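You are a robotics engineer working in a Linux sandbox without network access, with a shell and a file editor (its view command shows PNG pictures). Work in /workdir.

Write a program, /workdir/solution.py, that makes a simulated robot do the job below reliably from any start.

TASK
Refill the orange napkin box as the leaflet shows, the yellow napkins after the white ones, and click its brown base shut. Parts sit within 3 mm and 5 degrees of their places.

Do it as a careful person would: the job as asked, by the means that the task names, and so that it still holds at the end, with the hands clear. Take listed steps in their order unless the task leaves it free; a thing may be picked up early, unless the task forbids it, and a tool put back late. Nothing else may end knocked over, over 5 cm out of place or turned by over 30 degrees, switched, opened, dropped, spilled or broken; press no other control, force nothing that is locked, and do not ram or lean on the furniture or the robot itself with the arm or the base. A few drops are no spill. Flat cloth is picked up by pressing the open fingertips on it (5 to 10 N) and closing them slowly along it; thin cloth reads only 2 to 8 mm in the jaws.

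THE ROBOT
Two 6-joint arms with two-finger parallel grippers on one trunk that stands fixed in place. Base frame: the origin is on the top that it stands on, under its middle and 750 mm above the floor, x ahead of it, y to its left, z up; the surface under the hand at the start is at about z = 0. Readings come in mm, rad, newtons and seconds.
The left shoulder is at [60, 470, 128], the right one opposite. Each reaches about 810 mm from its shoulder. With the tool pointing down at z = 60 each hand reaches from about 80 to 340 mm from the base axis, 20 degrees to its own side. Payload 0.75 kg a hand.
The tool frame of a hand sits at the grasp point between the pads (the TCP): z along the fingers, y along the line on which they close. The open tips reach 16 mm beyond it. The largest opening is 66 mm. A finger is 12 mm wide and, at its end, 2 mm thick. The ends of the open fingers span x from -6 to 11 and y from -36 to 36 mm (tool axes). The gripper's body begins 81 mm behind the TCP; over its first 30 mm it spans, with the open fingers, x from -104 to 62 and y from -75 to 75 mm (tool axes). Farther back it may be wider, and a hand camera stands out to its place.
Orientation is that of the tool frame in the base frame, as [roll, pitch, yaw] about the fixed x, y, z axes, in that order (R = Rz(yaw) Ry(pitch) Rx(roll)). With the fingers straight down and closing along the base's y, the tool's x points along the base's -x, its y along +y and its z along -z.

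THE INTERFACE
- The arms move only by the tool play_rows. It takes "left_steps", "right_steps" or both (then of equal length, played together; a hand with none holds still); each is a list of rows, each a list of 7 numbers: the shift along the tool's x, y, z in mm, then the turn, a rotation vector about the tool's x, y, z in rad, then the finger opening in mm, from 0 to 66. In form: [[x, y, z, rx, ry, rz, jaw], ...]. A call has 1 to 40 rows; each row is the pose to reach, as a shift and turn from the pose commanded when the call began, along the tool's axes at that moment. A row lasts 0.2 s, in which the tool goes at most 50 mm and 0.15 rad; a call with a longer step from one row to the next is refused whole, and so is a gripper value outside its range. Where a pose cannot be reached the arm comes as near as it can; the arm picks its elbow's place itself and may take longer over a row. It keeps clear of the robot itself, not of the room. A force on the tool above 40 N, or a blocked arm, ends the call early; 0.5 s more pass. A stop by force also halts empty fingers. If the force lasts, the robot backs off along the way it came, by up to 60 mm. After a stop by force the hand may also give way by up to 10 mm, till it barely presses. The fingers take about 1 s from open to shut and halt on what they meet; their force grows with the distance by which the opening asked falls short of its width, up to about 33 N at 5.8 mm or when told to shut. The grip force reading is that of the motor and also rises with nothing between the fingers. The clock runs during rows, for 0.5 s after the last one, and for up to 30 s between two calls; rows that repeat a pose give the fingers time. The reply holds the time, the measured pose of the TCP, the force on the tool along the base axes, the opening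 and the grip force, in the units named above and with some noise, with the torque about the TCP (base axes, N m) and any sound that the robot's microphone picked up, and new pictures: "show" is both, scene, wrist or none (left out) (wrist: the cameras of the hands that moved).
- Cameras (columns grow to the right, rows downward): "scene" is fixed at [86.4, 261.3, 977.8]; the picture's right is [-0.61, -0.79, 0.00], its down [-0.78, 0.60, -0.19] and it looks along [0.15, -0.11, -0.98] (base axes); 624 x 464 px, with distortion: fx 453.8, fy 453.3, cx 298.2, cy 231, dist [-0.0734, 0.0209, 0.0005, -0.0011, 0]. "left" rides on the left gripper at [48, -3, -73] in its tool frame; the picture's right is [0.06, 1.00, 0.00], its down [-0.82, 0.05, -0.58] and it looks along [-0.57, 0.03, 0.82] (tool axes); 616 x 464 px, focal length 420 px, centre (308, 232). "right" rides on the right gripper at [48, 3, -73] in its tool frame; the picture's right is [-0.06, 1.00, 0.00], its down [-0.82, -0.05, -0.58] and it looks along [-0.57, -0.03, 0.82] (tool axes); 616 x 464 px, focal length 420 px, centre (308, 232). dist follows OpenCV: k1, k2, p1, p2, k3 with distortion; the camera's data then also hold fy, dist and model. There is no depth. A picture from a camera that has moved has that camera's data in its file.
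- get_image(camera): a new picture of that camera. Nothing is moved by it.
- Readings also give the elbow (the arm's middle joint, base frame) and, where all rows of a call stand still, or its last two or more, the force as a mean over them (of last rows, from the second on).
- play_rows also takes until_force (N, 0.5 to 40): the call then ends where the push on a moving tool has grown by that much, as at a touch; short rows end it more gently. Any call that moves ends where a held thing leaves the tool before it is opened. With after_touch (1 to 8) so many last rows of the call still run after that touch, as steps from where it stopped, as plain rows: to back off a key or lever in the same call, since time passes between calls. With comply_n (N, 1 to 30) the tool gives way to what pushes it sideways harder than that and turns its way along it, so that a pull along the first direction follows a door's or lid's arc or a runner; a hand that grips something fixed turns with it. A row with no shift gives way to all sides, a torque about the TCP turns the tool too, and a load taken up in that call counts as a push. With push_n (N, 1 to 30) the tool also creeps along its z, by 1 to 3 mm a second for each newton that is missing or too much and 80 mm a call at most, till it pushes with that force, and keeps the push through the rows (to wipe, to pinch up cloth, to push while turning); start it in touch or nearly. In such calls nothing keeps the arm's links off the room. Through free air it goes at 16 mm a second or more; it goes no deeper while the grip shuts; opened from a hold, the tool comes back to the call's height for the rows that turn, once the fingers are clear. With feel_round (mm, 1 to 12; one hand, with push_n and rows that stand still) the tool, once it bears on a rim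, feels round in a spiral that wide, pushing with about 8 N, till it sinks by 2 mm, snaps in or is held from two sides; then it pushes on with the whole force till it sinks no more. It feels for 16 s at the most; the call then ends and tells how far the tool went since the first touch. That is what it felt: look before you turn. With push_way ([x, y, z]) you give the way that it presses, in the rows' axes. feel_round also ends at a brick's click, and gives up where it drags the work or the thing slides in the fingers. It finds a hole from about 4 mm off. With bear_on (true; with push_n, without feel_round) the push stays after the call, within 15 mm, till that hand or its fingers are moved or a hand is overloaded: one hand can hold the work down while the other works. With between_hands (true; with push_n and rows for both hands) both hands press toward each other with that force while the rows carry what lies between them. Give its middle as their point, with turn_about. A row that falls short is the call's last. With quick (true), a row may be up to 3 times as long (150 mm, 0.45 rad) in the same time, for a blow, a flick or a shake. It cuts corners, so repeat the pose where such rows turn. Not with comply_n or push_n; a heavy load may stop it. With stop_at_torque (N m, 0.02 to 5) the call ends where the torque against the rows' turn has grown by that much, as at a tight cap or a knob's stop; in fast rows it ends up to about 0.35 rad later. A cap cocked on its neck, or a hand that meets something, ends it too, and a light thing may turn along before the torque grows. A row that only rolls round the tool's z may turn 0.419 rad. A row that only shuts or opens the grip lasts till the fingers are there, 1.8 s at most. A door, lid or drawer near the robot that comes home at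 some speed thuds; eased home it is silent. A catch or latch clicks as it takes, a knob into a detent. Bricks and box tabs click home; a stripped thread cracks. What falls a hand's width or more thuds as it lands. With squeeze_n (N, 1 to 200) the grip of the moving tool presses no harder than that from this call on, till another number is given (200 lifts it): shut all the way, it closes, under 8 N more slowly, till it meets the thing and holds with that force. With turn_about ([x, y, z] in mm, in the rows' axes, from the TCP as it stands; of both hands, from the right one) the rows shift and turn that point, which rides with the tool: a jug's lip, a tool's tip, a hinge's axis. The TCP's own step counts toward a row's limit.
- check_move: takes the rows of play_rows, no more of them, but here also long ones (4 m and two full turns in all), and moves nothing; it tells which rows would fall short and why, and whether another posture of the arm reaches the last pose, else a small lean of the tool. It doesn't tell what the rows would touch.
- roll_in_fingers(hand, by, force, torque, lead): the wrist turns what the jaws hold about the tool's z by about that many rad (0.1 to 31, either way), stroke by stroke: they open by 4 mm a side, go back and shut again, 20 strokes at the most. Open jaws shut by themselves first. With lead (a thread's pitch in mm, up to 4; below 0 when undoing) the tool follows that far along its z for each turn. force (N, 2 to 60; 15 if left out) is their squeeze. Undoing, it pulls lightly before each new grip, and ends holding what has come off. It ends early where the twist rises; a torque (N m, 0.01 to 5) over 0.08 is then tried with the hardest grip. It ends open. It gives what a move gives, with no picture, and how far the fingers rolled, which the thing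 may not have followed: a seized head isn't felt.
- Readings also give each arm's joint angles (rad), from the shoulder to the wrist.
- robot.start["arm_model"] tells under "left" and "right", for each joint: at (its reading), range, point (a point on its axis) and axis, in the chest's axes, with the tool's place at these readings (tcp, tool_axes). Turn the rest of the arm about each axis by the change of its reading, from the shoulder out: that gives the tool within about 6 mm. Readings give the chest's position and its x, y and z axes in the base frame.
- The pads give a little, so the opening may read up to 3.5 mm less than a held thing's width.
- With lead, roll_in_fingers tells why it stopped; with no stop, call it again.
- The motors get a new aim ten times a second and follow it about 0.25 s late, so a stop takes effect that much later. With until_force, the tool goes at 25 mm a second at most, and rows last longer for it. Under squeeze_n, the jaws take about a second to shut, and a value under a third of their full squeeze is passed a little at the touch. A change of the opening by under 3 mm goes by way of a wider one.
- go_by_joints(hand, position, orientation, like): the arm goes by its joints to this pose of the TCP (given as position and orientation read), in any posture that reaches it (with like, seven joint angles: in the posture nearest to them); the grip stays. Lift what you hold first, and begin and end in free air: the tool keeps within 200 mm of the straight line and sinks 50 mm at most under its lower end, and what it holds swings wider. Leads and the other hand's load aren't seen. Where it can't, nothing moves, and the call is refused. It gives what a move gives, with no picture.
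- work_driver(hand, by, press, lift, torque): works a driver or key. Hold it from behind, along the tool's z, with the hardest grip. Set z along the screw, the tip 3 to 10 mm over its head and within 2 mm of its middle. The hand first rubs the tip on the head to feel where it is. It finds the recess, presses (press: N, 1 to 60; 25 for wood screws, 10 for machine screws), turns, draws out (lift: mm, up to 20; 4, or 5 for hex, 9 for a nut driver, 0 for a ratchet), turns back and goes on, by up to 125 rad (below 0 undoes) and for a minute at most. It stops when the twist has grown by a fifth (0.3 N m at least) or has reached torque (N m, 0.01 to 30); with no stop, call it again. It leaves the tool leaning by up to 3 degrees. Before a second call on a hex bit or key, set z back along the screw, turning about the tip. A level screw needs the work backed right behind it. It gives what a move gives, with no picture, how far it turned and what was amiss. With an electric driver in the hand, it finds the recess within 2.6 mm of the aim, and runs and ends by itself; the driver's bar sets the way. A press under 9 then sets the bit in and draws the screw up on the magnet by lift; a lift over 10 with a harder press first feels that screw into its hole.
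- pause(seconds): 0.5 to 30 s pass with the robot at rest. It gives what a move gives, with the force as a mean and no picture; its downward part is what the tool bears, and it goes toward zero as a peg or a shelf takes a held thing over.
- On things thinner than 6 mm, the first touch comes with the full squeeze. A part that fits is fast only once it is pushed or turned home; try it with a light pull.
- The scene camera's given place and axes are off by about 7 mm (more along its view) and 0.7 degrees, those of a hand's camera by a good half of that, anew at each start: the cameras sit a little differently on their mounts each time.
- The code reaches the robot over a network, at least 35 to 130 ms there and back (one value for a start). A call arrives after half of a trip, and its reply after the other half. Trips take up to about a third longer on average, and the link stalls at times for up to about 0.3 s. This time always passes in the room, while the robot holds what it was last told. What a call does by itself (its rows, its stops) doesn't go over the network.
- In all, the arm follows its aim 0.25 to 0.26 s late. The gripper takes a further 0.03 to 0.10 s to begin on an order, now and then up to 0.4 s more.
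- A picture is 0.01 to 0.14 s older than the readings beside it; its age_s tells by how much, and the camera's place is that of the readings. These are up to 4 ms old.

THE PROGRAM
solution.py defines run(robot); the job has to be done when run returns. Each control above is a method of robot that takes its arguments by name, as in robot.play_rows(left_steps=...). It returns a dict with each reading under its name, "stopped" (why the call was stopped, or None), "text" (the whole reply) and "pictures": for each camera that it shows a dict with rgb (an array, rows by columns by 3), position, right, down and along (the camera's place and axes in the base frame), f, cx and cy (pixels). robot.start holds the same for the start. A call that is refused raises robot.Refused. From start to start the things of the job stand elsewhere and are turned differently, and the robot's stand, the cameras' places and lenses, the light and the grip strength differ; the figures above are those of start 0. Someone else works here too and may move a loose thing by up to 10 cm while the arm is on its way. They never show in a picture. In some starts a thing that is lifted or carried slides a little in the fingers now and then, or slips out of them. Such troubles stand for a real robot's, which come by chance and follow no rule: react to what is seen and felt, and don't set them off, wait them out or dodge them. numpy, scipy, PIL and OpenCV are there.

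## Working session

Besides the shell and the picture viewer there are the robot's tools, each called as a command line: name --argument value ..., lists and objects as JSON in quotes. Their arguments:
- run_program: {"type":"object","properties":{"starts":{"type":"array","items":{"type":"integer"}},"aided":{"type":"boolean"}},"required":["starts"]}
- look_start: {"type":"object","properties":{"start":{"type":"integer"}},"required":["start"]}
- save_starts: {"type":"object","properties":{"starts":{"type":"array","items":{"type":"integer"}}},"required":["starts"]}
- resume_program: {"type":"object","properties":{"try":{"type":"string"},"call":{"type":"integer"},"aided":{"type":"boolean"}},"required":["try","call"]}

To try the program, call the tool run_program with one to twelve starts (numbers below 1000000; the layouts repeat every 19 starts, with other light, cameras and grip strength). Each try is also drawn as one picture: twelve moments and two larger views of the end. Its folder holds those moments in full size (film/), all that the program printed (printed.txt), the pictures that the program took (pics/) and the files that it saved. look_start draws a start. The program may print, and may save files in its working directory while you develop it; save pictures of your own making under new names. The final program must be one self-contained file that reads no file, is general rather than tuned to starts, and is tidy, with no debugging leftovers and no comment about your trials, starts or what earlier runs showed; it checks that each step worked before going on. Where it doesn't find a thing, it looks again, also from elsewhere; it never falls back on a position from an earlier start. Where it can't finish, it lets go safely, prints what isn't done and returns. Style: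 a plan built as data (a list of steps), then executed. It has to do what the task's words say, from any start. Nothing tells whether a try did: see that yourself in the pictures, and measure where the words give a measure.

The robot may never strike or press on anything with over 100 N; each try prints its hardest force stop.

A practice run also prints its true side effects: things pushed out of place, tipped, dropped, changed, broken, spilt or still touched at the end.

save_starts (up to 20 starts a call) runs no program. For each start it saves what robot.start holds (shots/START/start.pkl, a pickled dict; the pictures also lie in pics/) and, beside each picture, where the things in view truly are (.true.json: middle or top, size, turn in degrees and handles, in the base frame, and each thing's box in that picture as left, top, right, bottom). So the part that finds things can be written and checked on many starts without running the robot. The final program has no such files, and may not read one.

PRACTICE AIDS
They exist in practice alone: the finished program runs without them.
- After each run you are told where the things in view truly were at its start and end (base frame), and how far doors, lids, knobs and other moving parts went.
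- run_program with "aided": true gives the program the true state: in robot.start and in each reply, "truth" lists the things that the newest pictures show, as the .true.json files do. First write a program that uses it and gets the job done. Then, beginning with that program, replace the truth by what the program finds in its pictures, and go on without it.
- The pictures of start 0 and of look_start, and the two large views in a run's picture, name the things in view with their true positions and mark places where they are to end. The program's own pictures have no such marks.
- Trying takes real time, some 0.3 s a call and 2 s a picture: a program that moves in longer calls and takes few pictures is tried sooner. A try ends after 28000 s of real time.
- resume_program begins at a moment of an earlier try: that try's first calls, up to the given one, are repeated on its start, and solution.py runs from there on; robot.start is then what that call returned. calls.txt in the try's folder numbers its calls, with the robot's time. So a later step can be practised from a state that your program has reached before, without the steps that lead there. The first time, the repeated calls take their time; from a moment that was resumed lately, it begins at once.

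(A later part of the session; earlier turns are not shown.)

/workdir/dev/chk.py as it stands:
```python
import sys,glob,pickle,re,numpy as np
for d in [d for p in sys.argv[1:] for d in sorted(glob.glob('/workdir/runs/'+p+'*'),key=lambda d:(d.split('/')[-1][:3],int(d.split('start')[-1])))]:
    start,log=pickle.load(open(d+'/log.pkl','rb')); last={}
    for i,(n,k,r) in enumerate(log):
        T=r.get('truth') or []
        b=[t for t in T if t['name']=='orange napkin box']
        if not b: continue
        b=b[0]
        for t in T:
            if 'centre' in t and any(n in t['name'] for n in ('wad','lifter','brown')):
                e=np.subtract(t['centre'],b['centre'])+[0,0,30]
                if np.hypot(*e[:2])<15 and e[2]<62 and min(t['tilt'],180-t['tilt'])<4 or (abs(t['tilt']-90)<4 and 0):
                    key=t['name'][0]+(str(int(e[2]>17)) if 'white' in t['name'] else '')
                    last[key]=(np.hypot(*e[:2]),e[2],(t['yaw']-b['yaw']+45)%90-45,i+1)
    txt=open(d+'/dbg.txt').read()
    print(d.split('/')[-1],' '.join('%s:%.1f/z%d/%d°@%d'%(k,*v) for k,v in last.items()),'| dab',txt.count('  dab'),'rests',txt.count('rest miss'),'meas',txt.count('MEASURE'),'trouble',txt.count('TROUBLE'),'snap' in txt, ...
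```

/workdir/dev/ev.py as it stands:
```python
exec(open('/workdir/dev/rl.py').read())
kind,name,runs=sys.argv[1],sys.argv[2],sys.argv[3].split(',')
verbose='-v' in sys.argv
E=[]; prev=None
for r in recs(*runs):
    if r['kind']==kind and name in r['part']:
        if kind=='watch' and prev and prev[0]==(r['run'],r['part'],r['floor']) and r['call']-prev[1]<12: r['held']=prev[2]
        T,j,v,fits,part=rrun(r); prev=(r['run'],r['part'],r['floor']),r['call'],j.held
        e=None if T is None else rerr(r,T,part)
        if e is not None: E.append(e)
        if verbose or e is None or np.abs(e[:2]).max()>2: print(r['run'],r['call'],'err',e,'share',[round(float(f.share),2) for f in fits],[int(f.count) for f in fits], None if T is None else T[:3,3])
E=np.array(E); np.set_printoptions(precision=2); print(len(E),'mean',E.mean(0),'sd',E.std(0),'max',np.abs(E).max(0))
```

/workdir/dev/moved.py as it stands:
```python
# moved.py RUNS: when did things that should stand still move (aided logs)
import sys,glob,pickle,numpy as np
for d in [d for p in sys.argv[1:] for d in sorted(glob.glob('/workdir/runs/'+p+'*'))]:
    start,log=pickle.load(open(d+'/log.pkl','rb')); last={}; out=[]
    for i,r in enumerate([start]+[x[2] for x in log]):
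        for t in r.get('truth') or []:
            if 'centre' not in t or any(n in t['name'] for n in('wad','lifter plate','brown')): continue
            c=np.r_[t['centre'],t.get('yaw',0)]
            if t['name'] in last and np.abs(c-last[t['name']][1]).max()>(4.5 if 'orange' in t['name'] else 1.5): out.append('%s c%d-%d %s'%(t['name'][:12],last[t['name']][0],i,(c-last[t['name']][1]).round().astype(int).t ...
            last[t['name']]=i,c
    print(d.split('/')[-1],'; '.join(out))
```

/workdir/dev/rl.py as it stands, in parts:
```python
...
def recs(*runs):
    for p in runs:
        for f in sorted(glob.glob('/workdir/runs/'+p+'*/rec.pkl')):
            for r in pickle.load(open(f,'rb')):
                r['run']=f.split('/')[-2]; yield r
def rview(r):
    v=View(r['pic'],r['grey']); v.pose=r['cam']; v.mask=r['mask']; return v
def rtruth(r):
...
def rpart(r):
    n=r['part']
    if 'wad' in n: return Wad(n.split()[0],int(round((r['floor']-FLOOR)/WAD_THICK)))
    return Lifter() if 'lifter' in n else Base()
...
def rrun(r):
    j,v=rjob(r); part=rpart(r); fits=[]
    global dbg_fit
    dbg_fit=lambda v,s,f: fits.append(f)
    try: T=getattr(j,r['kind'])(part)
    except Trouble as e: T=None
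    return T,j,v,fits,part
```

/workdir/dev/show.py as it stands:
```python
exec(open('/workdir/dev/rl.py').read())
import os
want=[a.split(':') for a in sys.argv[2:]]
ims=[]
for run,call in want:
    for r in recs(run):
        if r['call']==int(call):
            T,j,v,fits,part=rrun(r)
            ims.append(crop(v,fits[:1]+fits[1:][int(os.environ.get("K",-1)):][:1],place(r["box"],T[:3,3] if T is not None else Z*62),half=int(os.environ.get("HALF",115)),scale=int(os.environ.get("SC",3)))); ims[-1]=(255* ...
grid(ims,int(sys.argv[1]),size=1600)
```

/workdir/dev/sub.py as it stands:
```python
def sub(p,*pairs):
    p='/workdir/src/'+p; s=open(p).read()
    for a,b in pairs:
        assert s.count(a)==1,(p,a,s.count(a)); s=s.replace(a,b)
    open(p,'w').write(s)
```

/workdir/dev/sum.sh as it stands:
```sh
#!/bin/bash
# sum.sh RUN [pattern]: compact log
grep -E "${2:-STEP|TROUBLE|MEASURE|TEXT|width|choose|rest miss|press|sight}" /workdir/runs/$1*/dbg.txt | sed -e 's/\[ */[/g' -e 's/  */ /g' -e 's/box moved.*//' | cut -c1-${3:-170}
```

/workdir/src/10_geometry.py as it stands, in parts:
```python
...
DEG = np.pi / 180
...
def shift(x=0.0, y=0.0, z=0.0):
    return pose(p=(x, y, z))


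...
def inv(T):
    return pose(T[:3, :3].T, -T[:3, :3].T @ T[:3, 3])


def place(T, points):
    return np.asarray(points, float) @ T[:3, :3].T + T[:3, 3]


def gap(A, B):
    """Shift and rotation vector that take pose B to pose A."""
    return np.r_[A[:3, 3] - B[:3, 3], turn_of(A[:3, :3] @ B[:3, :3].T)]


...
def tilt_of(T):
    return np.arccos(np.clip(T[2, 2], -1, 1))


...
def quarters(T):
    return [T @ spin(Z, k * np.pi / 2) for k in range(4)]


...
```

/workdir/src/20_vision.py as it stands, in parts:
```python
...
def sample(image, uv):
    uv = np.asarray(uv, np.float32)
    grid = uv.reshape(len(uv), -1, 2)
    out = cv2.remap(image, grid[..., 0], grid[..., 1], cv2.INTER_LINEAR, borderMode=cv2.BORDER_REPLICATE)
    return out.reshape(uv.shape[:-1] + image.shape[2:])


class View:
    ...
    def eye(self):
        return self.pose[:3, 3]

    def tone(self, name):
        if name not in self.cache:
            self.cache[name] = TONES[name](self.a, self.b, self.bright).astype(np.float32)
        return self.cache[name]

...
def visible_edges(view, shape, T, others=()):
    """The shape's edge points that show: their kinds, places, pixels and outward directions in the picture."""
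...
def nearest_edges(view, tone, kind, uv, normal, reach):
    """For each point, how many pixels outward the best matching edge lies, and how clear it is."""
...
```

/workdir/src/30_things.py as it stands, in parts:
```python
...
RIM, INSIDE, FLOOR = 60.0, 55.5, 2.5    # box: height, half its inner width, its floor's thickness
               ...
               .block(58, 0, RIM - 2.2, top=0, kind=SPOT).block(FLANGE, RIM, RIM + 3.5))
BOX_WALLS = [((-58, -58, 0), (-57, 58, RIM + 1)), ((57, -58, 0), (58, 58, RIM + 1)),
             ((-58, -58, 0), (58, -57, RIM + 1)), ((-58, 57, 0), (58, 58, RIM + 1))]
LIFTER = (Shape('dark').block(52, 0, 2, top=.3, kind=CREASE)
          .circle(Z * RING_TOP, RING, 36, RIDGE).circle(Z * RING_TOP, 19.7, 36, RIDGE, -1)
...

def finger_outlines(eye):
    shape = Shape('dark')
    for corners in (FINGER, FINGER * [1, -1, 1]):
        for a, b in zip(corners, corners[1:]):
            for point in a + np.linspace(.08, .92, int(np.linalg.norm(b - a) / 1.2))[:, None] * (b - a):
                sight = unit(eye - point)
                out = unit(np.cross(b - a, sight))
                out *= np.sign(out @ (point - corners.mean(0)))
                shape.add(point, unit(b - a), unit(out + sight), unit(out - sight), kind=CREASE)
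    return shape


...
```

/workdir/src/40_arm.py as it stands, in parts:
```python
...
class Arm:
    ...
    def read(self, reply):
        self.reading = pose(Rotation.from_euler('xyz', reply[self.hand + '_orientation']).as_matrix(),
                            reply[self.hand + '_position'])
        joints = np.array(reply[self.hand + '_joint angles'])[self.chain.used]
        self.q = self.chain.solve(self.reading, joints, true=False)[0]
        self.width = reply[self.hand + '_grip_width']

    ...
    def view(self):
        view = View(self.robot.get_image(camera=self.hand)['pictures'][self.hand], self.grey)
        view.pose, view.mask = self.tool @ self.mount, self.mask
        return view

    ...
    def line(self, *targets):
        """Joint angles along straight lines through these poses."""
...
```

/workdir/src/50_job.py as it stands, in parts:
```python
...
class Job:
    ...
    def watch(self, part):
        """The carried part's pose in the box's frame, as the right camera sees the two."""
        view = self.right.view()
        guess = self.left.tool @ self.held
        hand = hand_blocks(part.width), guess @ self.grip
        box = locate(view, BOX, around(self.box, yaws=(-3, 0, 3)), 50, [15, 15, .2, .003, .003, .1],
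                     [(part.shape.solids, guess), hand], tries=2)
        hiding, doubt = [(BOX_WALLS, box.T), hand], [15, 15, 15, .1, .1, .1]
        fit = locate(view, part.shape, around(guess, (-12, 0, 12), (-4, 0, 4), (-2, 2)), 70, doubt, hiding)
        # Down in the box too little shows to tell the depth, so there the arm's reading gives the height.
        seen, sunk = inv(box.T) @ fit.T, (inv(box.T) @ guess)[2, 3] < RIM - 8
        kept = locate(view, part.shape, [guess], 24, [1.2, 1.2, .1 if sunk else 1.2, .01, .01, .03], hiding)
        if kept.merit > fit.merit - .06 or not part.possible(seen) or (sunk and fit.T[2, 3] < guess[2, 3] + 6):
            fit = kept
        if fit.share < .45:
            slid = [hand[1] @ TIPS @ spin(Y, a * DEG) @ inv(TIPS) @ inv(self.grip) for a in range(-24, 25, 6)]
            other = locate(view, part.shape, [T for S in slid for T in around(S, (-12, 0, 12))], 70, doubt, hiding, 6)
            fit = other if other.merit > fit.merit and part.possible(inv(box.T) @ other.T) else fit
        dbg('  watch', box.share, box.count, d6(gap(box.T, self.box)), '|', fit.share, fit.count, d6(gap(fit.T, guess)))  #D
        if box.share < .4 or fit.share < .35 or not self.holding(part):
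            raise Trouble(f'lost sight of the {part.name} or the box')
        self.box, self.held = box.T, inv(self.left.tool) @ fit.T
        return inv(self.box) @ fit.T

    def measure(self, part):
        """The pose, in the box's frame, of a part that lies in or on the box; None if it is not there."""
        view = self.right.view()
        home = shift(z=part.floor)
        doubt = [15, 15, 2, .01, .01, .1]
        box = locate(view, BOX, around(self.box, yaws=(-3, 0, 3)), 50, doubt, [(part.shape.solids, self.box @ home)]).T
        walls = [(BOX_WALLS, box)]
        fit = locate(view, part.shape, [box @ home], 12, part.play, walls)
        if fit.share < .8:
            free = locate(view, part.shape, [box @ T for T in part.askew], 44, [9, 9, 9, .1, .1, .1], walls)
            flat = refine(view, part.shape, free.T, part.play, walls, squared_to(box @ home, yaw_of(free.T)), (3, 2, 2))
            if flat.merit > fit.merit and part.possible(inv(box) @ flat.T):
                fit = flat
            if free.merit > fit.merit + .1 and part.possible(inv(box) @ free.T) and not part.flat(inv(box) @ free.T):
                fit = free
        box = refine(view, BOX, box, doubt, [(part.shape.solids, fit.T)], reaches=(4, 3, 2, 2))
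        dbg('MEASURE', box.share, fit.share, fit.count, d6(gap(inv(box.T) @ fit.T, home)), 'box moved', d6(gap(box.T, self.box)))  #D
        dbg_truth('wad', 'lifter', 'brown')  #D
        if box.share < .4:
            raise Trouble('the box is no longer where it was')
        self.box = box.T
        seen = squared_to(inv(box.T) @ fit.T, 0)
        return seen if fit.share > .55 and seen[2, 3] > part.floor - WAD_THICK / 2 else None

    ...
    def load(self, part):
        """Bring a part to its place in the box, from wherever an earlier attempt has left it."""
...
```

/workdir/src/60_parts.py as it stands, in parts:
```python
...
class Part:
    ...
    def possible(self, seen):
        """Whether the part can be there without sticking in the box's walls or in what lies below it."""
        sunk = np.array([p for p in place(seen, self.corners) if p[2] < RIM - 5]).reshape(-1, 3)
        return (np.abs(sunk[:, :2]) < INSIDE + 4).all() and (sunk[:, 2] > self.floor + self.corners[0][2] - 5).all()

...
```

run_program --starts '[52,47,44,39,48,51]' --aided true

```text
start 52: the program ran to its end; ended at 390 s after 210 calls; force stops 0; side effects: none; picture: runs/023_start52/film.png
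truly, at the start (base frame, mm): orange napkin box middle [339.0, -72.0, 30.0], turned 67.0 degrees; white napkin wad middle [317.0, 456.0, 61.0], turned -90.0 degrees; white napkin wad middle [318.0, 408.0, 61.0], turned -90.0 degrees; yellow napkin wad middle [318.0, 360.0, 61.0], turned -90.0 degrees; lifter plate middle [341.0, 245.0, 15.0], turned 143.0 degrees; brown snap base middle [321.0, 124.0, 36.0], turned -89.0 degrees; standing paper napkin middle [349.0, -240.0, 90.0], its own corners [[348.0, -208.0, 40.0], [353.0, -272.0, 40.0], [355.0, -282.0, 138.0], [342.0, -198.0, 138.0]], 8% lying open; napkin box leaflet middle [537.0, 100.0, 133.0], turned -89.0 degrees; full napkin box middle [350.0, -240.0, 35.0], turned -82.0 degrees; boxed napkin stack middle [350.0, -240.0, 22.0]; full napkin box base middle [350.0, -240.0, 7.0], turned -82.0 degrees; salt shaker middle [570.0, -200.0, 44.0], turned -90.0 degrees; refill board middle [320.0, 266.0, 19.0], turned -89.0 degrees; pepper shaker middle [580.0, -270.0, 44.0], turned -90.0 degrees
truly, at the end (base frame, mm): orange napkin box middle [342.0, -73.0, 30.0], turned 69.0 degrees; lifter plate middle [342.0, -73.0, 51.0], turned 159.0 degrees; brown snap base middle [342.0, -73.0, 58.0], turned -111.0 degrees; standing paper napkin middle [349.0, -240.0, 90.0], its own corners [[348.0, -208.0, 40.0], [353.0, -272.0, 40.0], [355.0, -282.0, 138.0], [342.0, -198.0, 138.0]], 8% lying open; open paper napkin middle [340.0, -480.0, 1.0], its own corners [[243.0, -368.0, 0.0], [228.0, -577.0, 0.0], [437.0, -592.0, 0.0], [452.0, -383.0, 0.0]], 100% lying open; full napkin box middle [350.0, -240.0, 35.0], turned -82.0 degrees; refill board middle [319.0, 266.0, 19.0], turned -89.0 degrees; boxed napkin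 stack middle [350.0, -240.0, 22.0]; full napkin box base middle [350.0, -240.0, 7.0], turned -82.0 degrees; napkin box base middle [488.0, 540.0, 7.0], turned -110.0 degrees; napkin wrapper middle [288.0, 738.0, 19.0]; sponge middle [560.0, -410.0, 16.0]; napkin stack middle [285.0, 746.0, 17.0]; spray bottle middle [590.0, -560.0, 135.0], turned 110.0 degrees; pepper shaker middle [580.0, -270.0, 44.0], turned -90.0 degrees
The box is refilled and its base is shut.

start 47: the program ran to its end; ended at 374 s after 197 calls; force stops 0; side effects: none; picture: runs/023_start47/film.png
truly, at the start (base frame, mm): orange napkin box middle [211.0, -47.0, 30.0], turned 10.0 degrees; white napkin wad middle [338.0, 472.0, 61.0], turned -96.0 degrees; white napkin wad middle [331.0, 424.0, 61.0], turned -96.0 degrees; yellow napkin wad middle [323.0, 377.0, 61.0], turned -96.0 degrees; lifter plate middle [234.0, 272.0, 15.0], turned 178.0 degrees; brown snap base middle [285.0, 144.0, 36.0], turned -99.0 degrees; open paper napkin middle [340.0, -480.0, 1.0], its own corners [[243.0, -368.0, 0.0], [228.0, -577.0, 0.0], [437.0, -592.0, 0.0], [452.0, -383.0, 0.0]], 100% lying open; spray bottle middle [590.0, -560.0, 135.0], turned 110.0 degrees; spray bottle trigger middle [603.0, -594.0, 225.0], turned to -0.0 degrees (shut 0.0, open 20.0); sponge middle [560.0, -410.0, 16.0]; standing paper napkin middle [349.0, -240.0, 90.0], its own corners [[348.0, -208.0, 40.0], [353.0, -272.0, 40.0], [355.0, -282.0, 138.0], [342.0, -198.0, 138.0]], 8% lying open; full napkin box middle [350.0, -240.0, 35.0], turned -82.0 degrees; boxed napkin stack middle [350.0, -240.0, 22.0]; refill board middle [308.0, 284.0, 19.0], turned -99.0 degrees; full napkin box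 base middle [350.0, -240.0, 7.0], turned -82.0 degrees; napkin box base middle [496.0, 462.0, 7.0], turned -91.0 degrees
truly, at the end (base frame, mm): orange napkin box middle [213.0, -52.0, 30.0], turned 11.0 degrees; lifter plate middle [213.0, -53.0, 51.0], turned 101.0 degrees; brown snap base middle [213.0, -52.0, 58.0], turned -79.0 degrees; standing paper napkin middle [349.0, -240.0, 90.0], its own corners [[348.0, -208.0, 40.0], [353.0, -272.0, 40.0], [355.0, -282.0, 138.0], [342.0, -198.0, 138.0]], 8% lying open; open paper napkin middle [340.0, -480.0, 1.0], its own corners [[243.0, -368.0, 0.0], [228.0, -577.0, 0.0], [437.0, -592.0, 0.0], [452.0, -383.0, 0.0]], 100% lying open; refill board middle [308.0, 284.0, 19.0], turned -99.0 degrees; full napkin box middle [350.0, -240.0, 35.0], turned -82.0 degrees; boxed napkin stack middle [350.0, -240.0, 22.0]; full napkin box base middle [350.0, -240.0, 7.0], turned -82.0 degrees; napkin box base middle [496.0, 462.0, 7.0], turned -91.0 degrees; napkin wrapper middle [288.0, 738.0, 19.0]; spray bottle trigger middle [603.0, -594.0, 225.0], turned to -0.0 degrees (shut 0.0, open 20.0); sponge middle [560.0, -410.0, 16.0]; spray bottle middle [590.0, -560.0, 135.0], turned 110.0 degrees; pepper shaker middle [580.0, -270.0, 44.0], turned -90.0 degrees
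truly, parts that move: spray bottle trigger turns from 0 (shut) to 20 (open) degrees: -0 at the start, -0 to -0 on the way, -0 at the end
The box is refilled and its base is shut.

start 44: the program ran to its end; ended at 354 s after 196 calls; force stops 0; side effects: none; picture: runs/023_start44/film.png
truly, at the start (base frame, mm): orange napkin box middle [270.0, -95.0, 30.0], turned 35.0 degrees; white napkin wad middle [334.0, 432.0, 61.0], turned -97.0 degrees; white napkin wad middle [329.0, 384.0, 61.0], turned -97.0 degrees; yellow napkin wad middle [324.0, 336.0, 61.0], turned -97.0 degrees; lifter plate middle [344.0, 216.0, 15.0], turned 10.0 degrees; brown snap base middle [301.0, 102.0, 36.0], turned -96.0 degrees; napkin box leaflet middle [530.0, 44.0, 133.0], turned -93.0 degrees; refill board middle [315.0, 243.0, 19.0], turned -96.0 degrees; standing paper napkin middle [349.0, -290.0, 90.0], its own corners [[348.0, -258.0, 40.0], [353.0, -322.0, 40.0], [355.0, -332.0, 138.0], [342.0, -248.0, 138.0]], 8% lying open; full napkin box middle [350.0, -290.0, 35.0], turned -82.0 degrees; full napkin box base middle [350.0, -290.0, 7.0], turned -82.0 degrees; napkin box base middle [501.0, 403.0, 7.0], turned -84.0 degrees; salt shaker middle [570.0, -250.0, 44.0], turned -90.0 degrees; pepper shaker middle [580.0, -320.0, 44.0], turned -90.0 degrees; napkin box middle [660.0, 396.0, 30.0], turned -90.0 degrees
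truly, at the end (base frame, mm): orange napkin box middle [272.0, -96.0, 30.0], turned 36.0 degrees; lifter plate middle [273.0, -97.0, 51.0], turned -54.0 degrees; brown snap base middle [272.0, -96.0, 58.0], turned -54.0 degrees; standing paper napkin middle [349.0, -290.0, 90.0], its own corners [[348.0, -258.0, 40.0], [353.0, -322.0, 40.0], [355.0, -332.0, 138.0], [342.0, -248.0, 138.0]], 8% lying open; full napkin box middle [350.0, -290.0, 35.0], turned -82.0 degrees; open paper napkin middle [340.0, -530.0, 1.0], its own corners [[243.0, -418.0, 0.0], [228.0, -627.0, 0.0], [437.0, -642.0, 0.0], [452.0, -433.0, 0.0]], 100% lying open; boxed napkin stack middle [350.0, -290.0, 22.0]; full napkin box base middle [350.0, -290.0, 7.0], turned -82.0 degrees; refill board middle [315.0, 243.0, 19.0], turned -96.0 degrees; napkin wrapper middle [288.0, 688.0, 19.0]; napkin box base middle [501.0, 403.0, 7.0], turned -84.0 degrees; sponge middle [560.0, -460.0, 16.0]; pepper shaker middle [580.0, -320.0, 44.0], turned -90.0 degrees; spray bottle middle [590.0, -610.0, 135.0], turned 110.0 degrees; salt shaker middle [570.0, -250.0, 44.0], turned -90.0 degrees
The box is refilled and its base is shut.

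start 39: the program ran to its end; ended at 338 s after 190 calls; force stops 0; side effects: none; picture: runs/023_start39/film.png
truly, at the start (base frame, mm): orange napkin box middle [273.0, -48.0, 30.0], turned -103.0 degrees; white napkin wad middle [271.0, 496.0, 61.0], turned -95.0 degrees; white napkin wad middle [269.0, 448.0, 61.0], turned -94.0 degrees; yellow napkin wad middle [265.0, 400.0, 61.0], turned -94.0 degrees; lifter plate middle [290.0, 279.0, 15.0], turned 156.0 degrees; brown snap base middle [252.0, 165.0, 36.0], turned -93.0 degrees; spray bottle trigger middle [553.0, -594.0, 225.0], turned to -0.0 degrees (shut 0.0, open 20.0); spray bottle middle [540.0, -560.0, 135.0], turned 110.0 degrees; sponge middle [510.0, -410.0, 16.0]; open paper napkin middle [290.0, -480.0, 1.0], its own corners [[193.0, -368.0, 0.0], [178.0, -577.0, 0.0], [387.0, -592.0, 0.0], [402.0, -383.0, 0.0]], 100% lying open; standing paper napkin middle [299.0, -240.0, 90.0], its own corners [[298.0, -208.0, 40.0], [303.0, -272.0, 40.0], [305.0, -282.0, 138.0], [292.0, -198.0, 138.0]], 8% lying open; pepper shaker middle [530.0, -270.0, 44.0], turned -90.0 degrees; full napkin box middle [300.0, -240.0, 35.0], turned -82.0 degrees; boxed napkin stack middle [300.0, -240.0, 22.0]; full napkin box base middle [300.0, -240.0, 7.0], turned -82.0 degrees; salt shaker middle [520.0, -200.0, 44.0], turned -90.0 degrees
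truly, at the end (base frame, mm): orange napkin box middle [274.0, -48.0, 30.0], turned -102.0 degrees; lifter plate middle [274.0, -50.0, 51.0], turned 168.0 degrees; brown snap base middle [274.0, -48.0, 58.0], turned -102.0 degrees; standing paper napkin middle [299.0, -240.0, 90.0], its own corners [[298.0, -208.0, 40.0], [303.0, -272.0, 40.0], [305.0, -282.0, 138.0], [292.0, -198.0, 138.0]], 8% lying open; open paper napkin middle [290.0, -480.0, 1.0], its own corners [[193.0, -368.0, 0.0], [178.0, -577.0, 0.0], [387.0, -592.0, 0.0], [402.0, -383.0, 0.0]], 100% lying open; refill board middle [260.0, 306.0, 19.0], turned -93.0 degrees; full napkin box middle [300.0, -240.0, 35.0], turned -82.0 degrees; boxed napkin stack middle [300.0, -240.0, 22.0]; full napkin box base middle [300.0, -240.0, 7.0], turned -82.0 degrees; napkin box base middle [442.0, 490.0, 7.0], turned -98.0 degrees; spray bottle trigger middle [553.0, -594.0, 225.0], turned to -0.0 degrees (shut 0.0, open 20.0); spray bottle middle [540.0, -560.0, 135.0], turned 110.0 degrees; sponge middle [510.0, -410.0, 16.0]; napkin wrapper middle [238.0, 738.0, 19.0]; pepper shaker middle [530.0, -270.0, 44.0], turned -90.0 degrees; napkin stack middle [235.0, 746.0, 17.0]
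truly, parts that move: spray bottle trigger turns from 0 (shut) to 20 (open) degrees: -0 at the start, -0 to -0 on the way, -0 at the end
The box is refilled and its base is shut.

start 48: the program ran to its end; ended at 437 s after 239 calls; force stops 0; side effects: none; picture: runs/023_start48/film.png
truly, at the start (base frame, mm): orange napkin box middle [236.0, -81.0, 30.0], turned 66.0 degrees; white napkin wad middle [249.0, 429.0, 61.0], turned -85.0 degrees; white napkin wad middle [252.0, 381.0, 61.0], turned -85.0 degrees; yellow napkin wad middle [255.0, 333.0, 61.0], turned -85.0 degrees; lifter plate middle [217.0, 239.0, 15.0], turned 102.0 degrees; brown snap base middle [267.0, 97.0, 36.0], turned -87.0 degrees; spray bottle middle [540.0, -610.0, 135.0], turned 110.0 degrees; standing paper napkin middle [299.0, -290.0, 90.0], its own corners [[298.0, -258.0, 40.0], [303.0, -322.0, 40.0], [305.0, -332.0, 138.0], [292.0, -248.0, 138.0]], 8% lying open; sponge middle [510.0, -460.0, 16.0]; refill board middle [260.0, 239.0, 19.0], turned -87.0 degrees; open paper napkin middle [290.0, -530.0, 1.0], its own corners [[193.0, -418.0, 0.0], [178.0, -627.0, 0.0], [387.0, -642.0, 0.0], [402.0, -433.0, 0.0]], 100% lying open; full napkin box middle [300.0, -290.0, 35.0], turned -82.0 degrees; napkin box base middle [442.0, 426.0, 7.0], turned -87.0 degrees; pepper shaker middle [530.0, -320.0, 44.0], turned -90.0 degrees; boxed napkin stack middle [300.0, -290.0, 22.0]; full napkin box base middle [300.0, -290.0, 7.0], turned -82.0 degrees
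truly, at the end (base frame, mm): orange napkin box middle [242.0, -68.0, 30.0], turned 66.0 degrees; lifter plate middle [241.0, -67.0, 51.0], turned 156.0 degrees; brown snap base middle [242.0, -68.0, 58.0], turned -114.0 degrees; standing paper napkin middle [299.0, -290.0, 90.0], its own corners [[298.0, -258.0, 40.0], [303.0, -322.0, 40.0], [305.0, -332.0, 138.0], [292.0, -248.0, 138.0]], 8% lying open; full napkin box middle [300.0, -290.0, 35.0], turned -82.0 degrees; open paper napkin middle [290.0, -530.0, 1.0], its own corners [[193.0, -418.0, 0.0], [178.0, -627.0, 0.0], [387.0, -642.0, 0.0], [402.0, -433.0, 0.0]], 100% lying open; boxed napkin stack middle [300.0, -290.0, 22.0]; full napkin box base middle [300.0, -290.0, 7.0], turned -82.0 degrees; refill board middle [260.0, 239.0, 19.0], turned -87.0 degrees; napkin box base middle [442.0, 426.0, 7.0], turned -87.0 degrees; napkin wrapper middle [238.0, 688.0, 19.0]; sponge middle [510.0, -460.0, 16.0]; spray bottle trigger middle [553.0, -644.0, 225.0], turned to -0.0 degrees (shut 0.0, open 20.0); pepper shaker middle [530.0, -320.0, 44.0], turned -90.0 degrees; spray bottle middle [540.0, -610.0, 135.0], turned 110.0 degrees; salt shaker middle [520.0, -250.0, 44.0], turned -90.0 degrees
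truly, parts that move: spray bottle trigger turns from 0 (shut) to 20 (open) degrees: -0 at the start, -0 to -0 on the way, -0 at the end
The box is refilled and its base is shut.

start 51: the program ran to its end; ended at 314 s after 179 calls; force stops 0; side effects: none; picture: runs/023_start51/film.png
truly, at the start (base frame, mm): orange napkin box middle [258.0, -107.0, 30.0], turned -35.0 degrees; white napkin wad middle [244.0, 415.0, 61.0], turned -83.0 degrees; white napkin wad middle [248.0, 367.0, 61.0], turned -83.0 degrees; yellow napkin wad middle [252.0, 319.0, 61.0], turned -83.0 degrees; lifter plate middle [202.0, 192.0, 15.0], turned -66.0 degrees; brown snap base middle [270.0, 84.0, 36.0], turned -85.0 degrees; napkin box base middle [446.0, 399.0, 7.0], turned -92.0 degrees; refill board middle [259.0, 225.0, 19.0], turned -85.0 degrees; napkin box leaflet middle [514.0, 29.0, 133.0], turned -95.0 degrees; standing paper napkin middle [299.0, -290.0, 90.0], its own corners [[298.0, -258.0, 40.0], [303.0, -322.0, 40.0], [305.0, -332.0, 138.0], [292.0, -248.0, 138.0]], 8% lying open; napkin box middle [602.0, 369.0, 30.0], turned -98.0 degrees; full napkin box middle [300.0, -290.0, 35.0], turned -82.0 degrees; full napkin box base middle [300.0, -290.0, 7.0], turned -82.0 degrees; pepper shaker middle [530.0, -320.0, 44.0], turned -90.0 degrees
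truly, at the end (base frame, mm): orange napkin box middle [259.0, -108.0, 30.0], turned -35.0 degrees; lifter plate middle [258.0, -109.0, 51.0], turned -35.0 degrees; brown snap base middle [259.0, -108.0, 58.0], turned -125.0 degrees; standing paper napkin middle [299.0, -290.0, 90.0], its own corners [[298.0, -258.0, 40.0], [303.0, -322.0, 40.0], [305.0, -332.0, 138.0], [292.0, -248.0, 138.0]], 8% lying open; full napkin box middle [300.0, -290.0, 35.0], turned -82.0 degrees; open paper napkin middle [290.0, -530.0, 1.0], its own corners [[193.0, -418.0, 0.0], [178.0, -627.0, 0.0], [387.0, -642.0, 0.0], [402.0, -433.0, 0.0]], 100% lying open; boxed napkin stack middle [300.0, -290.0, 22.0]; full napkin box base middle [300.0, -290.0, 7.0], turned -82.0 degrees; napkin box base middle [446.0, 399.0, 7.0], turned -92.0 degrees; refill board middle [259.0, 225.0, 19.0], turned -86.0 degrees; napkin wrapper middle [238.0, 688.0, 19.0]; napkin stack middle [235.0, 696.0, 17.0]; sponge middle [510.0, -460.0, 16.0]; pepper shaker middle [530.0, -320.0, 44.0], turned -90.0 degrees; spray bottle middle [540.0, -610.0, 135.0], turned 110.0 degrees; salt shaker middle [520.0, -250.0, 44.0], turned -90.0 degrees
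The box is refilled and its base is shut.
```

```bash
cd /workdir && python3 dev/chk.py 023; python3 dev/moved.py 023 | cut -c1-300; grep -h -E "route|refused" runs/023*/dbg.txt | awk '/refused/{print substr($0,1,140)} /route/{ if ($3>40) print }' | sort | uniq -c | head -40; dev/sum.sh 023_start48 'STEP|MEASURE|dab|rest miss|steer|hook' 120 | sed -n '/lifter/,$p'
```

```text
023_start39 w0:0.0/z9/-1°@190 w1:1.0/z23/-1°@190 y:0.0/z37/-1°@190 l:2.0/z51/0°@190 b:0.0/z58/0°@190 | dab 1 rests 7 meas 7 trouble 0 True False
023_start44 w0:1.0/z9/0°@195 w1:1.0/z23/0°@195 y:1.0/z37/0°@195 l:1.4/z51/0°@195 b:0.0/z58/0°@195 | dab 2 rests 6 meas 8 trouble 0 True False
023_start47 w0:1.0/z9/0°@197 w1:1.0/z23/0°@197 y:1.0/z37/-1°@197 l:1.0/z51/0°@197 b:0.0/z58/0°@197 | dab 2 rests 5 meas 9 trouble 0 True False
023_start48 w0:2.2/z9/0°@239 w1:1.4/z23/0°@239 y:1.4/z37/-1°@239 l:1.4/z51/0°@239 b:0.0/z58/0°@239 | dab 5 rests 13 meas 11 trouble 0 True False
023_start51 w0:1.0/z9/0°@179 w1:0.0/z23/0°@179 y:1.0/z37/0°@179 l:1.4/z51/0°@179 b:0.0/z58/0°@179 | dab 1 rests 4 meas 7 trouble 0 True False
023_start52 w0:1.0/z9/0°@210 w1:1.0/z23/0°@210 y:1.4/z37/-1°@210 l:0.0/z51/0°@210 b:0.0/z58/0°@210 | dab 3 rests 6 meas 10 trouble 0 True False
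023_start39 
023_start44 
023_start47 
023_start48 
023_start51 
023_start52 
      1 [106]   route 67.21 1
      1 [157]   route 71.87 2
      1 [159]   refused it found no way there; nothing moved
      1 [2]   route 46.88 1
      1 [2]   route 61.28 1
      1 [38]   route 50.1 1
      1 [66]   route 64.61 1
[156] STEP lay the lifter plate on the wads
[178] steer miss [0.9 -0.3 0.1] [-0.3 0.2 0.1]
[180] rest miss [-1. 1.6 0.2] [0.2 0.2 -0.3]
[183] rest miss [-0.4 -1.3 1.5] [-0. 0.1 -0. ]
[187] MEASURE 0.85 0.78 112.75 [0.3 -1.6 -0.1] [-0.2 -0. 0.3] 
[187] STEP set the brown base on the box
[209] steer miss [1.1 -0.2 -0.7] [0.2 -0.1 -0.1]
[211] hook [-0.9 -0.6 0.1] [0.1 -0.1 0. ]
[213] hook [-0.6 -2.2 -1.2] [-0. 0. -0.2]
[215] hook [1. 0.3 -1. ] [0.3 0.1 -0.4]
[217] hook [-1.3 -0. 0.6] [0.4 -0.3 -0.1]
[223] MEASURE 1.0 0.89 190.4 [-0.5 0.1 0.1] [0.2 0.1 -0.1] 
[223] STEP click the base shut
[235] MEASURE 1.0 0.89 185.0 [-0.3 0.1 -0.9] [0.3 -0.1 -0.1] 
[235] STEP move the hands clear
```

```bash
cd /workdir && dev/sum.sh 023_start48 'STEP|MEASURE|dab|rest miss|steer|truth white napkin wad rel .*9\.\]' 130 | sed -n '1,/lifter/p' | sed 's/truth white napkin wad//; s/yaw.*box/box/'; python3 - <<'E'
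import pickle,numpy as np
start,log=pickle.load(open('/workdir/runs/023_start48/log.pkl','rb')); last=None
for i,(n,k,r) in enumerate(log):
    b=[t for t in r.get('truth') or [] if t['name']=='orange napkin box']
    if b and b[0]['centre']!=last: last=b[0]['centre']; print(i+1,last,end='; ')
E
```

```text
[0] STEP find the orange box and the refill board
[8] STEP lay the first white wad in the box
[27] steer miss [-0.3 0.5 1.2] [0.1 -0.1 -0.1]
[29] rest miss [-0.1 2.7 -1. ] [-0.1 -0.2 0. ]
[32] rest miss [-0.7 1.2 0.1] [-0.3 -0.2 0.8]
[35] rest miss [-1.5 1.2 -1.4] [-0.2 -0.1 0.5]
[38] rest miss [-1. 1.2 -1.5] [-0.1 -0.3 0.4]
[41] rest miss [0.6 0.1 -1.8] [-0.3 -0.1 0.2]
[46] MEASURE 0.81 0.69 37.23 [4. -0. -0.] [-0. 0. 0.2] 
[46]  rel [1. 3. 9.] box [236.0, -81.0, 30.0] 66.0
[52] dab [-6.3 0. 0. ] [-1. -2.2 -3.5] [2.8, 5.1, 2.3]
[56] MEASURE 0.76 0.74 38.53 [3.5 -0.1 -0. ] [0. 0. 0.1] 
[56]  rel [1. 3. 9.] box [237.0, -79.0, 30.0] 66.0
[60] dab [-6.3 0.1 0. ] [-1.1 -2.5 -4. ] [0.5, 0.5, 4.8]
[64] MEASURE 0.81 0.64 33.35 [2.7 -0.2 -0. ] [0.1 0. 0. ] 
[64]  rel [1. 3. 9.] box [239.0, -75.0, 30.0] 65.0
[68] dab [-6. 0.3 0. ] [-1.2 -2.7 -4.5] [2.5, 3.2, 6.1]
[72] MEASURE 0.85 0.65 32.3 [4.2 -0.2 0. ] [0.1 -0. 0.1] 
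[72]  rel [1. 3. 9.] box [240.0, -71.0, 30.0] 65.0
[76] dab [-8. 0.3 -0. ] [-1.3 -3. -5. ] [1.2, 2.1, 7.2]
[80] MEASURE 0.87 1.0 54.0 [-3.7 -0.2 -0. ] [0. 0. 0.] 
[80]  rel [2. 3. 9.] box [242.0, -66.0, 30.0] 65.0
[80] STEP lay the second white wad in the box
[99] steer miss [-1.1 1.4 -0.4] [0.4 -0.1 -0.1]
[101] rest miss [-0.9 1.7 -0.7] [-0. 0.1 0.2]
[104] rest miss [-0.1 2.2 0.2] [-0.2 0.2 0.2]
[107] rest miss [-0.2 -0.9 -1.7] [-0.2 0.1 0.2]
[112] MEASURE 0.75 1.0 64.0 [-2.7 -1.6 -0.1] [-0.1 -0.1 0.3] 
[112]  rel [2. 3. 9.] box [242.0, -66.0, 30.0] 65.0
[119] dab [3.4 1. 0. ] [-0.8 -2. -3.5] [0.7, 0.7, 4.1]
[123] MEASURE 0.76 1.0 64.0 [-1.1 -1.5 -0.1] [-0. -0.1 0.3] 
[123]  rel [0. 1. 9.] box [243.0, -65.0, 30.0] 65.0
[123] STEP lay the yellow wad in the box
[143] steer miss [0.1 -1.1 -1.1] [0.2 -0.1 -0.4]
[145] rest miss [-0.3 1.7 -1.6] [-0.3 0.2 0.1]
[148] rest miss [-0.3 1.3 1.5] [-0.1 0.1 0.2]
[151] rest miss [-0.3 0.3 -0.4] [-0.1 0. -0.1]
[156] MEASURE 0.9 1.0 72.0 [-1. -0. -0.1] [-0. 0. -0.5] 
[156]  rel [0. 1. 9.] box [243.0, -65.0, 30.0] 65.0
[156] STEP lay the lifter plate on the wads
1 [236.0, -81.0, 30.0]; 52 [236.0, -80.0, 30.0]; 53 [237.0, -79.0, 30.0]; 60 [237.0, -77.0, 30.0]; 61 [239.0, -75.0, 30.0]; 68 [239.0, -73.0, 30.0]; 69 [240.0, -71.0, 30.0]; 76 [241.0, -69.0, 30.0]; 77 [242.0, -66.0, 30.0]; 119 [243.0, -65.0, 30.0]; 216 [243.0, -66.0, 30.0]; 232 [242.0, -68.0, 30.0]; 
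```

```bash
cd /workdir && python3 dev/rec.py 023 >/dev/null; python3 dev/ev.py measure wad 023; HALF=100 K=0 python3 dev/show.py 3 023_start48:46 023_start48:72 023_start48:80
```

```text
023_start48 46 err [7.2 0.3 0.5 0. ] share [0.82, 0.69, 1.0] [184, 37, 56] [ 4.  -0.   2.5]
023_start48 56 err [6.6 0.2 0.5 0.1] share [0.77, 0.74, 1.0] [173, 38, 56] [ 3.5 -0.1  2.5]
023_start48 64 err [5.9 0.1 0.5 0.1] share [0.76, 0.64, 1.0] [153, 33, 54] [ 2.7 -0.2  2.5]
023_start48 72 err [7.3 0.1 0.5 0.1] share [0.87, 0.65, 1.0] [195, 32, 54] [ 4.2 -0.2  2.5]
32 mean [0.79 0.04 0.48 0.09] sd [2.3  0.42 0.05 0.07] max [7.35 0.83 0.61 0.26]
```

View /workdir/v/a.png

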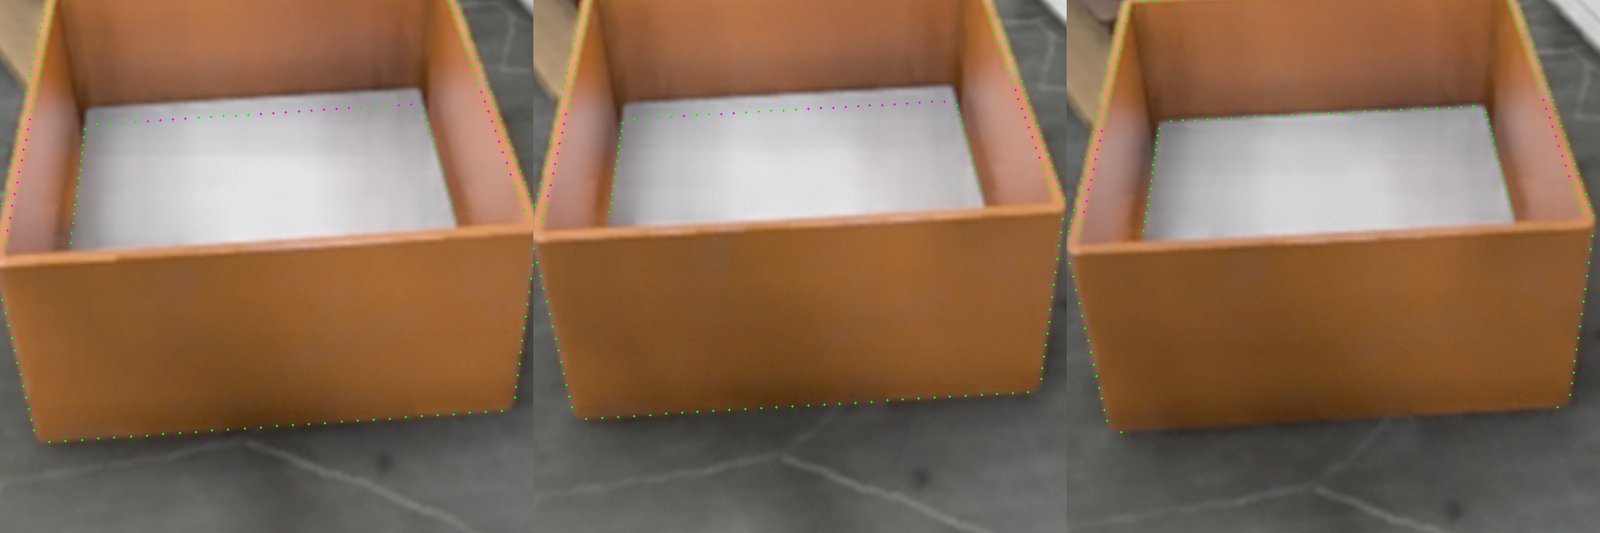

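```bash
cd /workdir && cat > /tmp/t.py <<'E'
exec(open('/workdir/dev/rl.py').read())
_r=refine
def refine(*a,**k):
    f=_r(*a,**k)
    if a[1].tone=='white': print('   refine',gap(inv(B)@a[2],np.eye(4)).round(2),'->',gap(inv(B)@f.T,np.eye(4)).round(2),round(f.share,2),int(f.count))
    return f
for r in recs('023_start48'):
    if r['call'] in (46,72):
        B=r['box2']; T,j,v,fits,part=rrun(r); print()
E
python3 /tmp/t.py
```

```text
   refine [-1.8  0.1  5.  -0.   0.   0. ] -> [ 4.  -0.   2.5 -0.   0.   0. ] 0.69 37
   refine [ 1.8 -0.5  3.7 -0.   0.1  0. ] -> [-3.1 -0.   2.  -0.   0.   0. ] 1.0 56
   refine [ 0.8  0.1 12.2  0.2 -0.  -3.1] -> [ 3.9 -0.1  3.3  0.   0.  -3.1] 0.67 35
   refine [ 2.7  0.2  6.1 -0.1  0.1  1.6] -> [-0.4 -0.   3.2 -0.1  0.1  1.6] 0.68 37
   refine [ 2.4  0.7  6.2  0.1  0.1 -1.6] -> [ 0.7 -0.1  3.1  0.1  0.1 -1.6] 0.72 38
   refine [-3.1 -0.   2.  -0.   0.   0. ] -> [ 2.7 -0.   2.5 -0.   0.   0. ] 0.59 31

   refine [-0.9  0.1  3.7  0.  -0.  -0. ] -> [ 4.2 -0.2  2.5  0.  -0.   0. ] 0.65 32
   refine [ 0.7  0.2 12.2 -0.2 -0.   3.1] -> [ 5.5 -0.3  4.2 -0.1  0.   3.1] 0.74 37
   refine [ 3.  -0.5  2.5  0.   0.1 -0. ] -> [-3.  -0.2  2.6 -0.   0.   0. ] 1.0 54
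   refine [ 2.6 -0.8  6.3  0.1  0.1 -1.6] -> [ 1.  -0.3  3.8  0.1  0.1 -1.6] 0.72 37
   refine [ 2.9  0.3  6.1 -0.1  0.1  1.6] -> [ 3.7 -0.2  4.8 -0.1  0.1  1.6] 0.65 33
   refine [-3.  -0.2  2.6 -0.   0.   0. ] -> [ 3.1 -0.2  2.5  0.  -0.   0. ] 0.57 29
```

```bash
cd /workdir && cat > /tmp/t.py <<'E'
exec(open('/workdir/dev/rl.py').read())
np.set_printoptions(linewidth=220)
for r in recs('023_start48'):
    if r['call'] in (46,):
        B=r['box2']; v=rview(r); part=rpart(r); walls=[(BOX_WALLS,B)]
        for x in (-3.1,-1.5,0):
            T=B@shift(x,0,2.5)
            kind,points,uv,normal=visible_edges(v,part.shape,T,walls)
            off,sc=nearest_edges(v,'white',kind,uv,normal,3)
            P=place(inv(T),points); far=P[:,0]<-51
            print(x,'far',off[far].round(1)[::2],sc[far].round(1)[::2]); print('   side',off[~far].round(1)[::2],sc[~far].round(1)[::2])
        k=np.flatnonzero(far)[12]; line=uv[k]+np.arange(-10,11)[:,None]*normal[k]
        print(sample(v.rgb,line[None])[0].round().T); print(sample(v.tone('white'),line[None]).round(1)); print(sample(v.a,line[None]).round(2))
E
python3 /tmp/t.py
```

```text
-3.1 far [0.8 0.7 0.8 0.8 0.8 0.9 0.9 0.9 0.9 0.9 0.9 1.  0.9] [0.9 0.9 0.9 0.9 0.9 0.9 0.9 0.9 0.9 0.9 0.9 0.9 0.9]
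   side [-0.2 -0.1 -0.1  0.   0.1 -0.1 -0.2  0.   0.3 -0.1  0.2  0.5  0.4  0.2 -0.5] [0.9 0.9 0.9 0.9 0.9 0.8 0.9 0.9 0.9 0.8 0.8 0.8 0.8 0.8 0.7]
-1.5 far [1.9 1.8 1.9 1.9 1.9 2.  2.  2.  1.9 2.  2.  2.1 2. ] [0.9 0.9 0.9 0.9 0.9 0.9 0.9 0.9 0.9 0.9 0.9 0.9 0.9]
   side [-0.1 -0.1 -0.1 -0.   0.1 -0.1 -0.2 -0.   0.2 -0.   0.1  0.4  0.4  0.2 -0.2] [0.9 0.9 0.9 0.9 0.9 0.8 0.9 0.9 0.9 0.8 0.8 0.8 0.8 0.8 0.7]
0 far [2.9 2.8 2.9 2.9 3.  3.  3.  3.1 3.  3.1 3.  3.1 3.1] [0.9 0.9 0.9 0.9 0.9 0.9 0.9 0.9 0.9 0.9 0.9 0.9 0.9]
   side [-0.2 -0.1 -0.1  0.   0.1 -0.1 -0.2  0.3 -0.   0.3  0.5  0.4  0.1 -0.6] [0.9 0.9 0.9 0.9 0.9 0.9 0.9 0.9 0.8 0.8 0.8 0.8 0.8 0.8]
[[189. 188. 187. 185. 182. 179. 176. 172. 170. 168. 165. 161. 149. 124.  99.  91.  97. 104. 108. 111. 113.]
 [188. 187. 186. 184. 182. 179. 175. 172. 170. 168. 165. 159. 143. 109.  73.  56.  56.  59.  60.  61.  62.]
 [191. 190. 189. 187. 184. 181. 178. 175. 172. 170. 167. 161. 143. 105.  62.  39.  35.  36.  38.  38.  39.]]
[[1.  1.  1.  1.  1.  1.  1.  1.  1.  1.  1.  1.  1.  0.9 0.4 0.  0.  0.  0.  0.  0. ]]
[[0.1 0.1 0.1 0.1 0.1 0.1 0.1 0.1 0.1 0.1 0.1 0.1 0.1 0.2 0.3 0.5 0.6 0.6 0.6 0.6 0.6]]
```

```bash
cd /workdir && python3 - <<'E'
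exec(open('/workdir/dev/sub.py').read())
sub('30_things.py',('''BOX_WALLS = [((-58, -58, 0), (-57, 58, RIM + 1)), ((57, -58, 0), (58, 58, RIM + 1)),
             ((-58, -58, 0), (58, -57, RIM + 1)), ((-58, 57, 0), (58, 58, RIM + 1))]
''',''),
('''def finger_outlines(eye):''','''def near_walls(view, box):
    """The walls that can hide what lies in the box: those that the camera sees from outside."""
    return [([((57, -58, 0), (58, 58, RIM + 1))], T) for T in quarters(box) if place(inv(T), view.eye)[0] > INSIDE]


def finger_outlines(eye):'''))
sub('50_job.py',("[(BOX_WALLS, box.T), hand]","near_walls(view, box.T) + [hand]"),("walls = [(BOX_WALLS, box)]","walls = near_walls(view, box)"))
E
grep -n BOX_WALLS src/*.py; (for p in wad lifter base; do python3 dev/ev.py measure $p 014,015,016,018,020,022,023 | tail -4 | cut -c1-140; done > /tmp/a.txt & for p in wad lifter base; do python3 dev/ev.py watch $p 018,020,022,023 | grep -v start52 | tail -4 | cut -c1-140; done >/tmp/b.txt; wait; cat /tmp/a.txt /tmp/b.txt)
```

```text
014_start4 144 err None share [0.89, 0.49, 1.0] [201, 45, 87] None
016_start8 74 err [-2.5  0.3  0.6  0.2] share [0.74, 1.0] [165, 63] [-2.5  0.3 16.6]
022_start52 66 err None share [0.44, 0.25, 0.98] [86, 16, 60] None
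299 mean [-0.09 -0.    0.39  0.07] sd [0.59 0.46 0.29 0.29] max [2.96 1.37 2.71 2.04]
43 mean [0.22 0.03 0.58 0.45] sd [0.46 0.41 0.08 0.27] max [1.32 1.2  0.74 1.22]
58 mean [-0.36 -0.04  0.56  0.37] sd [0.38 0.33 0.6  0.31] max [1.52 1.3  2.28 0.95]
020_start21 121 err [-2.2  0.2 -0.9 -0.2] share [0.99, 0.94, 0.74] [98, 61, 64] [ 7.3 -3.3 70.6]
020_start21 124 err [-2.2  0.1 -0.6 -0.5] share [0.99, 0.95, 0.8] [100, 63, 71] [ 5.5 -0.8 70.8]
288 mean [ 0.22 -0.09  0.1   0.  ] sd [0.68 0.76 0.57 0.36] max [3.25 6.96 5.04 1.2 ]
022_start44 185 err [-2.2  0.2 -0.9  0.4] share [0.96, 0.85, 0.84] [87, 122, 121] [ 2.7 -3.3 82.9]
023_start39 131 err [-2.9  0.3 -1.9  0.3] share [0.98, 0.8, 0.88] [89, 105, 111] [-2.2  1.5 90. ]
023_start39 133 err [-2.4  0.6 -1.6  0.2] share [0.73, 0.88, 0.9] [97, 114, 115] [ 0.5  1.3 68.2]
92 mean [-0.49 -0.31 -0.22  0.04] sd [1.43 1.06 1.12 0.46] max [4.32 3.81 3.3  0.98]
105 mean [-0.22 -0.05  0.31  0.15] sd [0.48 0.48 0.44 0.37] max [1.31 1.18 1.41 1.  ]
```

```bash
cd /workdir && cat > /tmp/t.py <<'E'
exec(open('/workdir/dev/rl.py').read())
for run,c in (('014_start4',144),('022_start52',66),('014_start7',178)):
  for r in recs(run):
    if r['call']==c:
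        T,j,v,fits,part=rrun(r); S=inv(fits[0].T)@fits[-1].T
        print(run,r['part'],[round(float(f.share),2) for f in fits],gap(S,np.eye(4)).round(2),place(S,7*Z).round(1),tilt_of(S)/DEG,part.possible(S),[(t[0][:3],t[1].round(1),t[3]) for t in rtruth(r)])
        P=place(S,part.corners); print(P[(P[:,2]<55)&((np.abs(P[:,:2]).max(1)>59.5)|(P[:,2]<part.floor-5))].round())
E
python3 /tmp/t.py
```

```text
014_start4 white wad [0.89, 0.49, 1.0] [-0.8  0.4  3.4 -0.   0.  -0. ] [-0.8  0.4 10.4] 0.34835929176084507 False [('whi', array([-1. ,  0.2,  9. ]), 0)]
[[-53. -52.   4.]
 [-53.   0.   4.]
 [-53.  53.   4.]
 [ -1. -52.   4.]
 [ -1.   0.   3.]
 [ -1.  53.   3.]
 [ 52. -52.   3.]
 [ 52.   0.   3.]
 [ 52.  53.   3.]]
022_start52 white wad [0.44, 0.25, 0.98] [-11.8   2.1  35.7   0.    0.4  -0. ] [-9.1  1.9 42.2] 22.85834187431172 False [('whi', array([-1.3,  0.5,  9. ]), 180), ('whi', array([-5.4, -0.1, 44. ]), 155)]
[[-62. -49.  55.]]
014_start7 yellow wad [0.62, 0.28, 0.76] [-7.3  0.9 45.3  0.   0.3 -0. ] [-5.3  0.8 52. ] 16.159786708213822 True [('whi', array([-1. , -0.2,  9. ]), 0), ('whi', array([-1.2,  0.8, 23. ]), 0), ('yel', array([-5.3,  1.1, 52. ]), 17)]
[]
```

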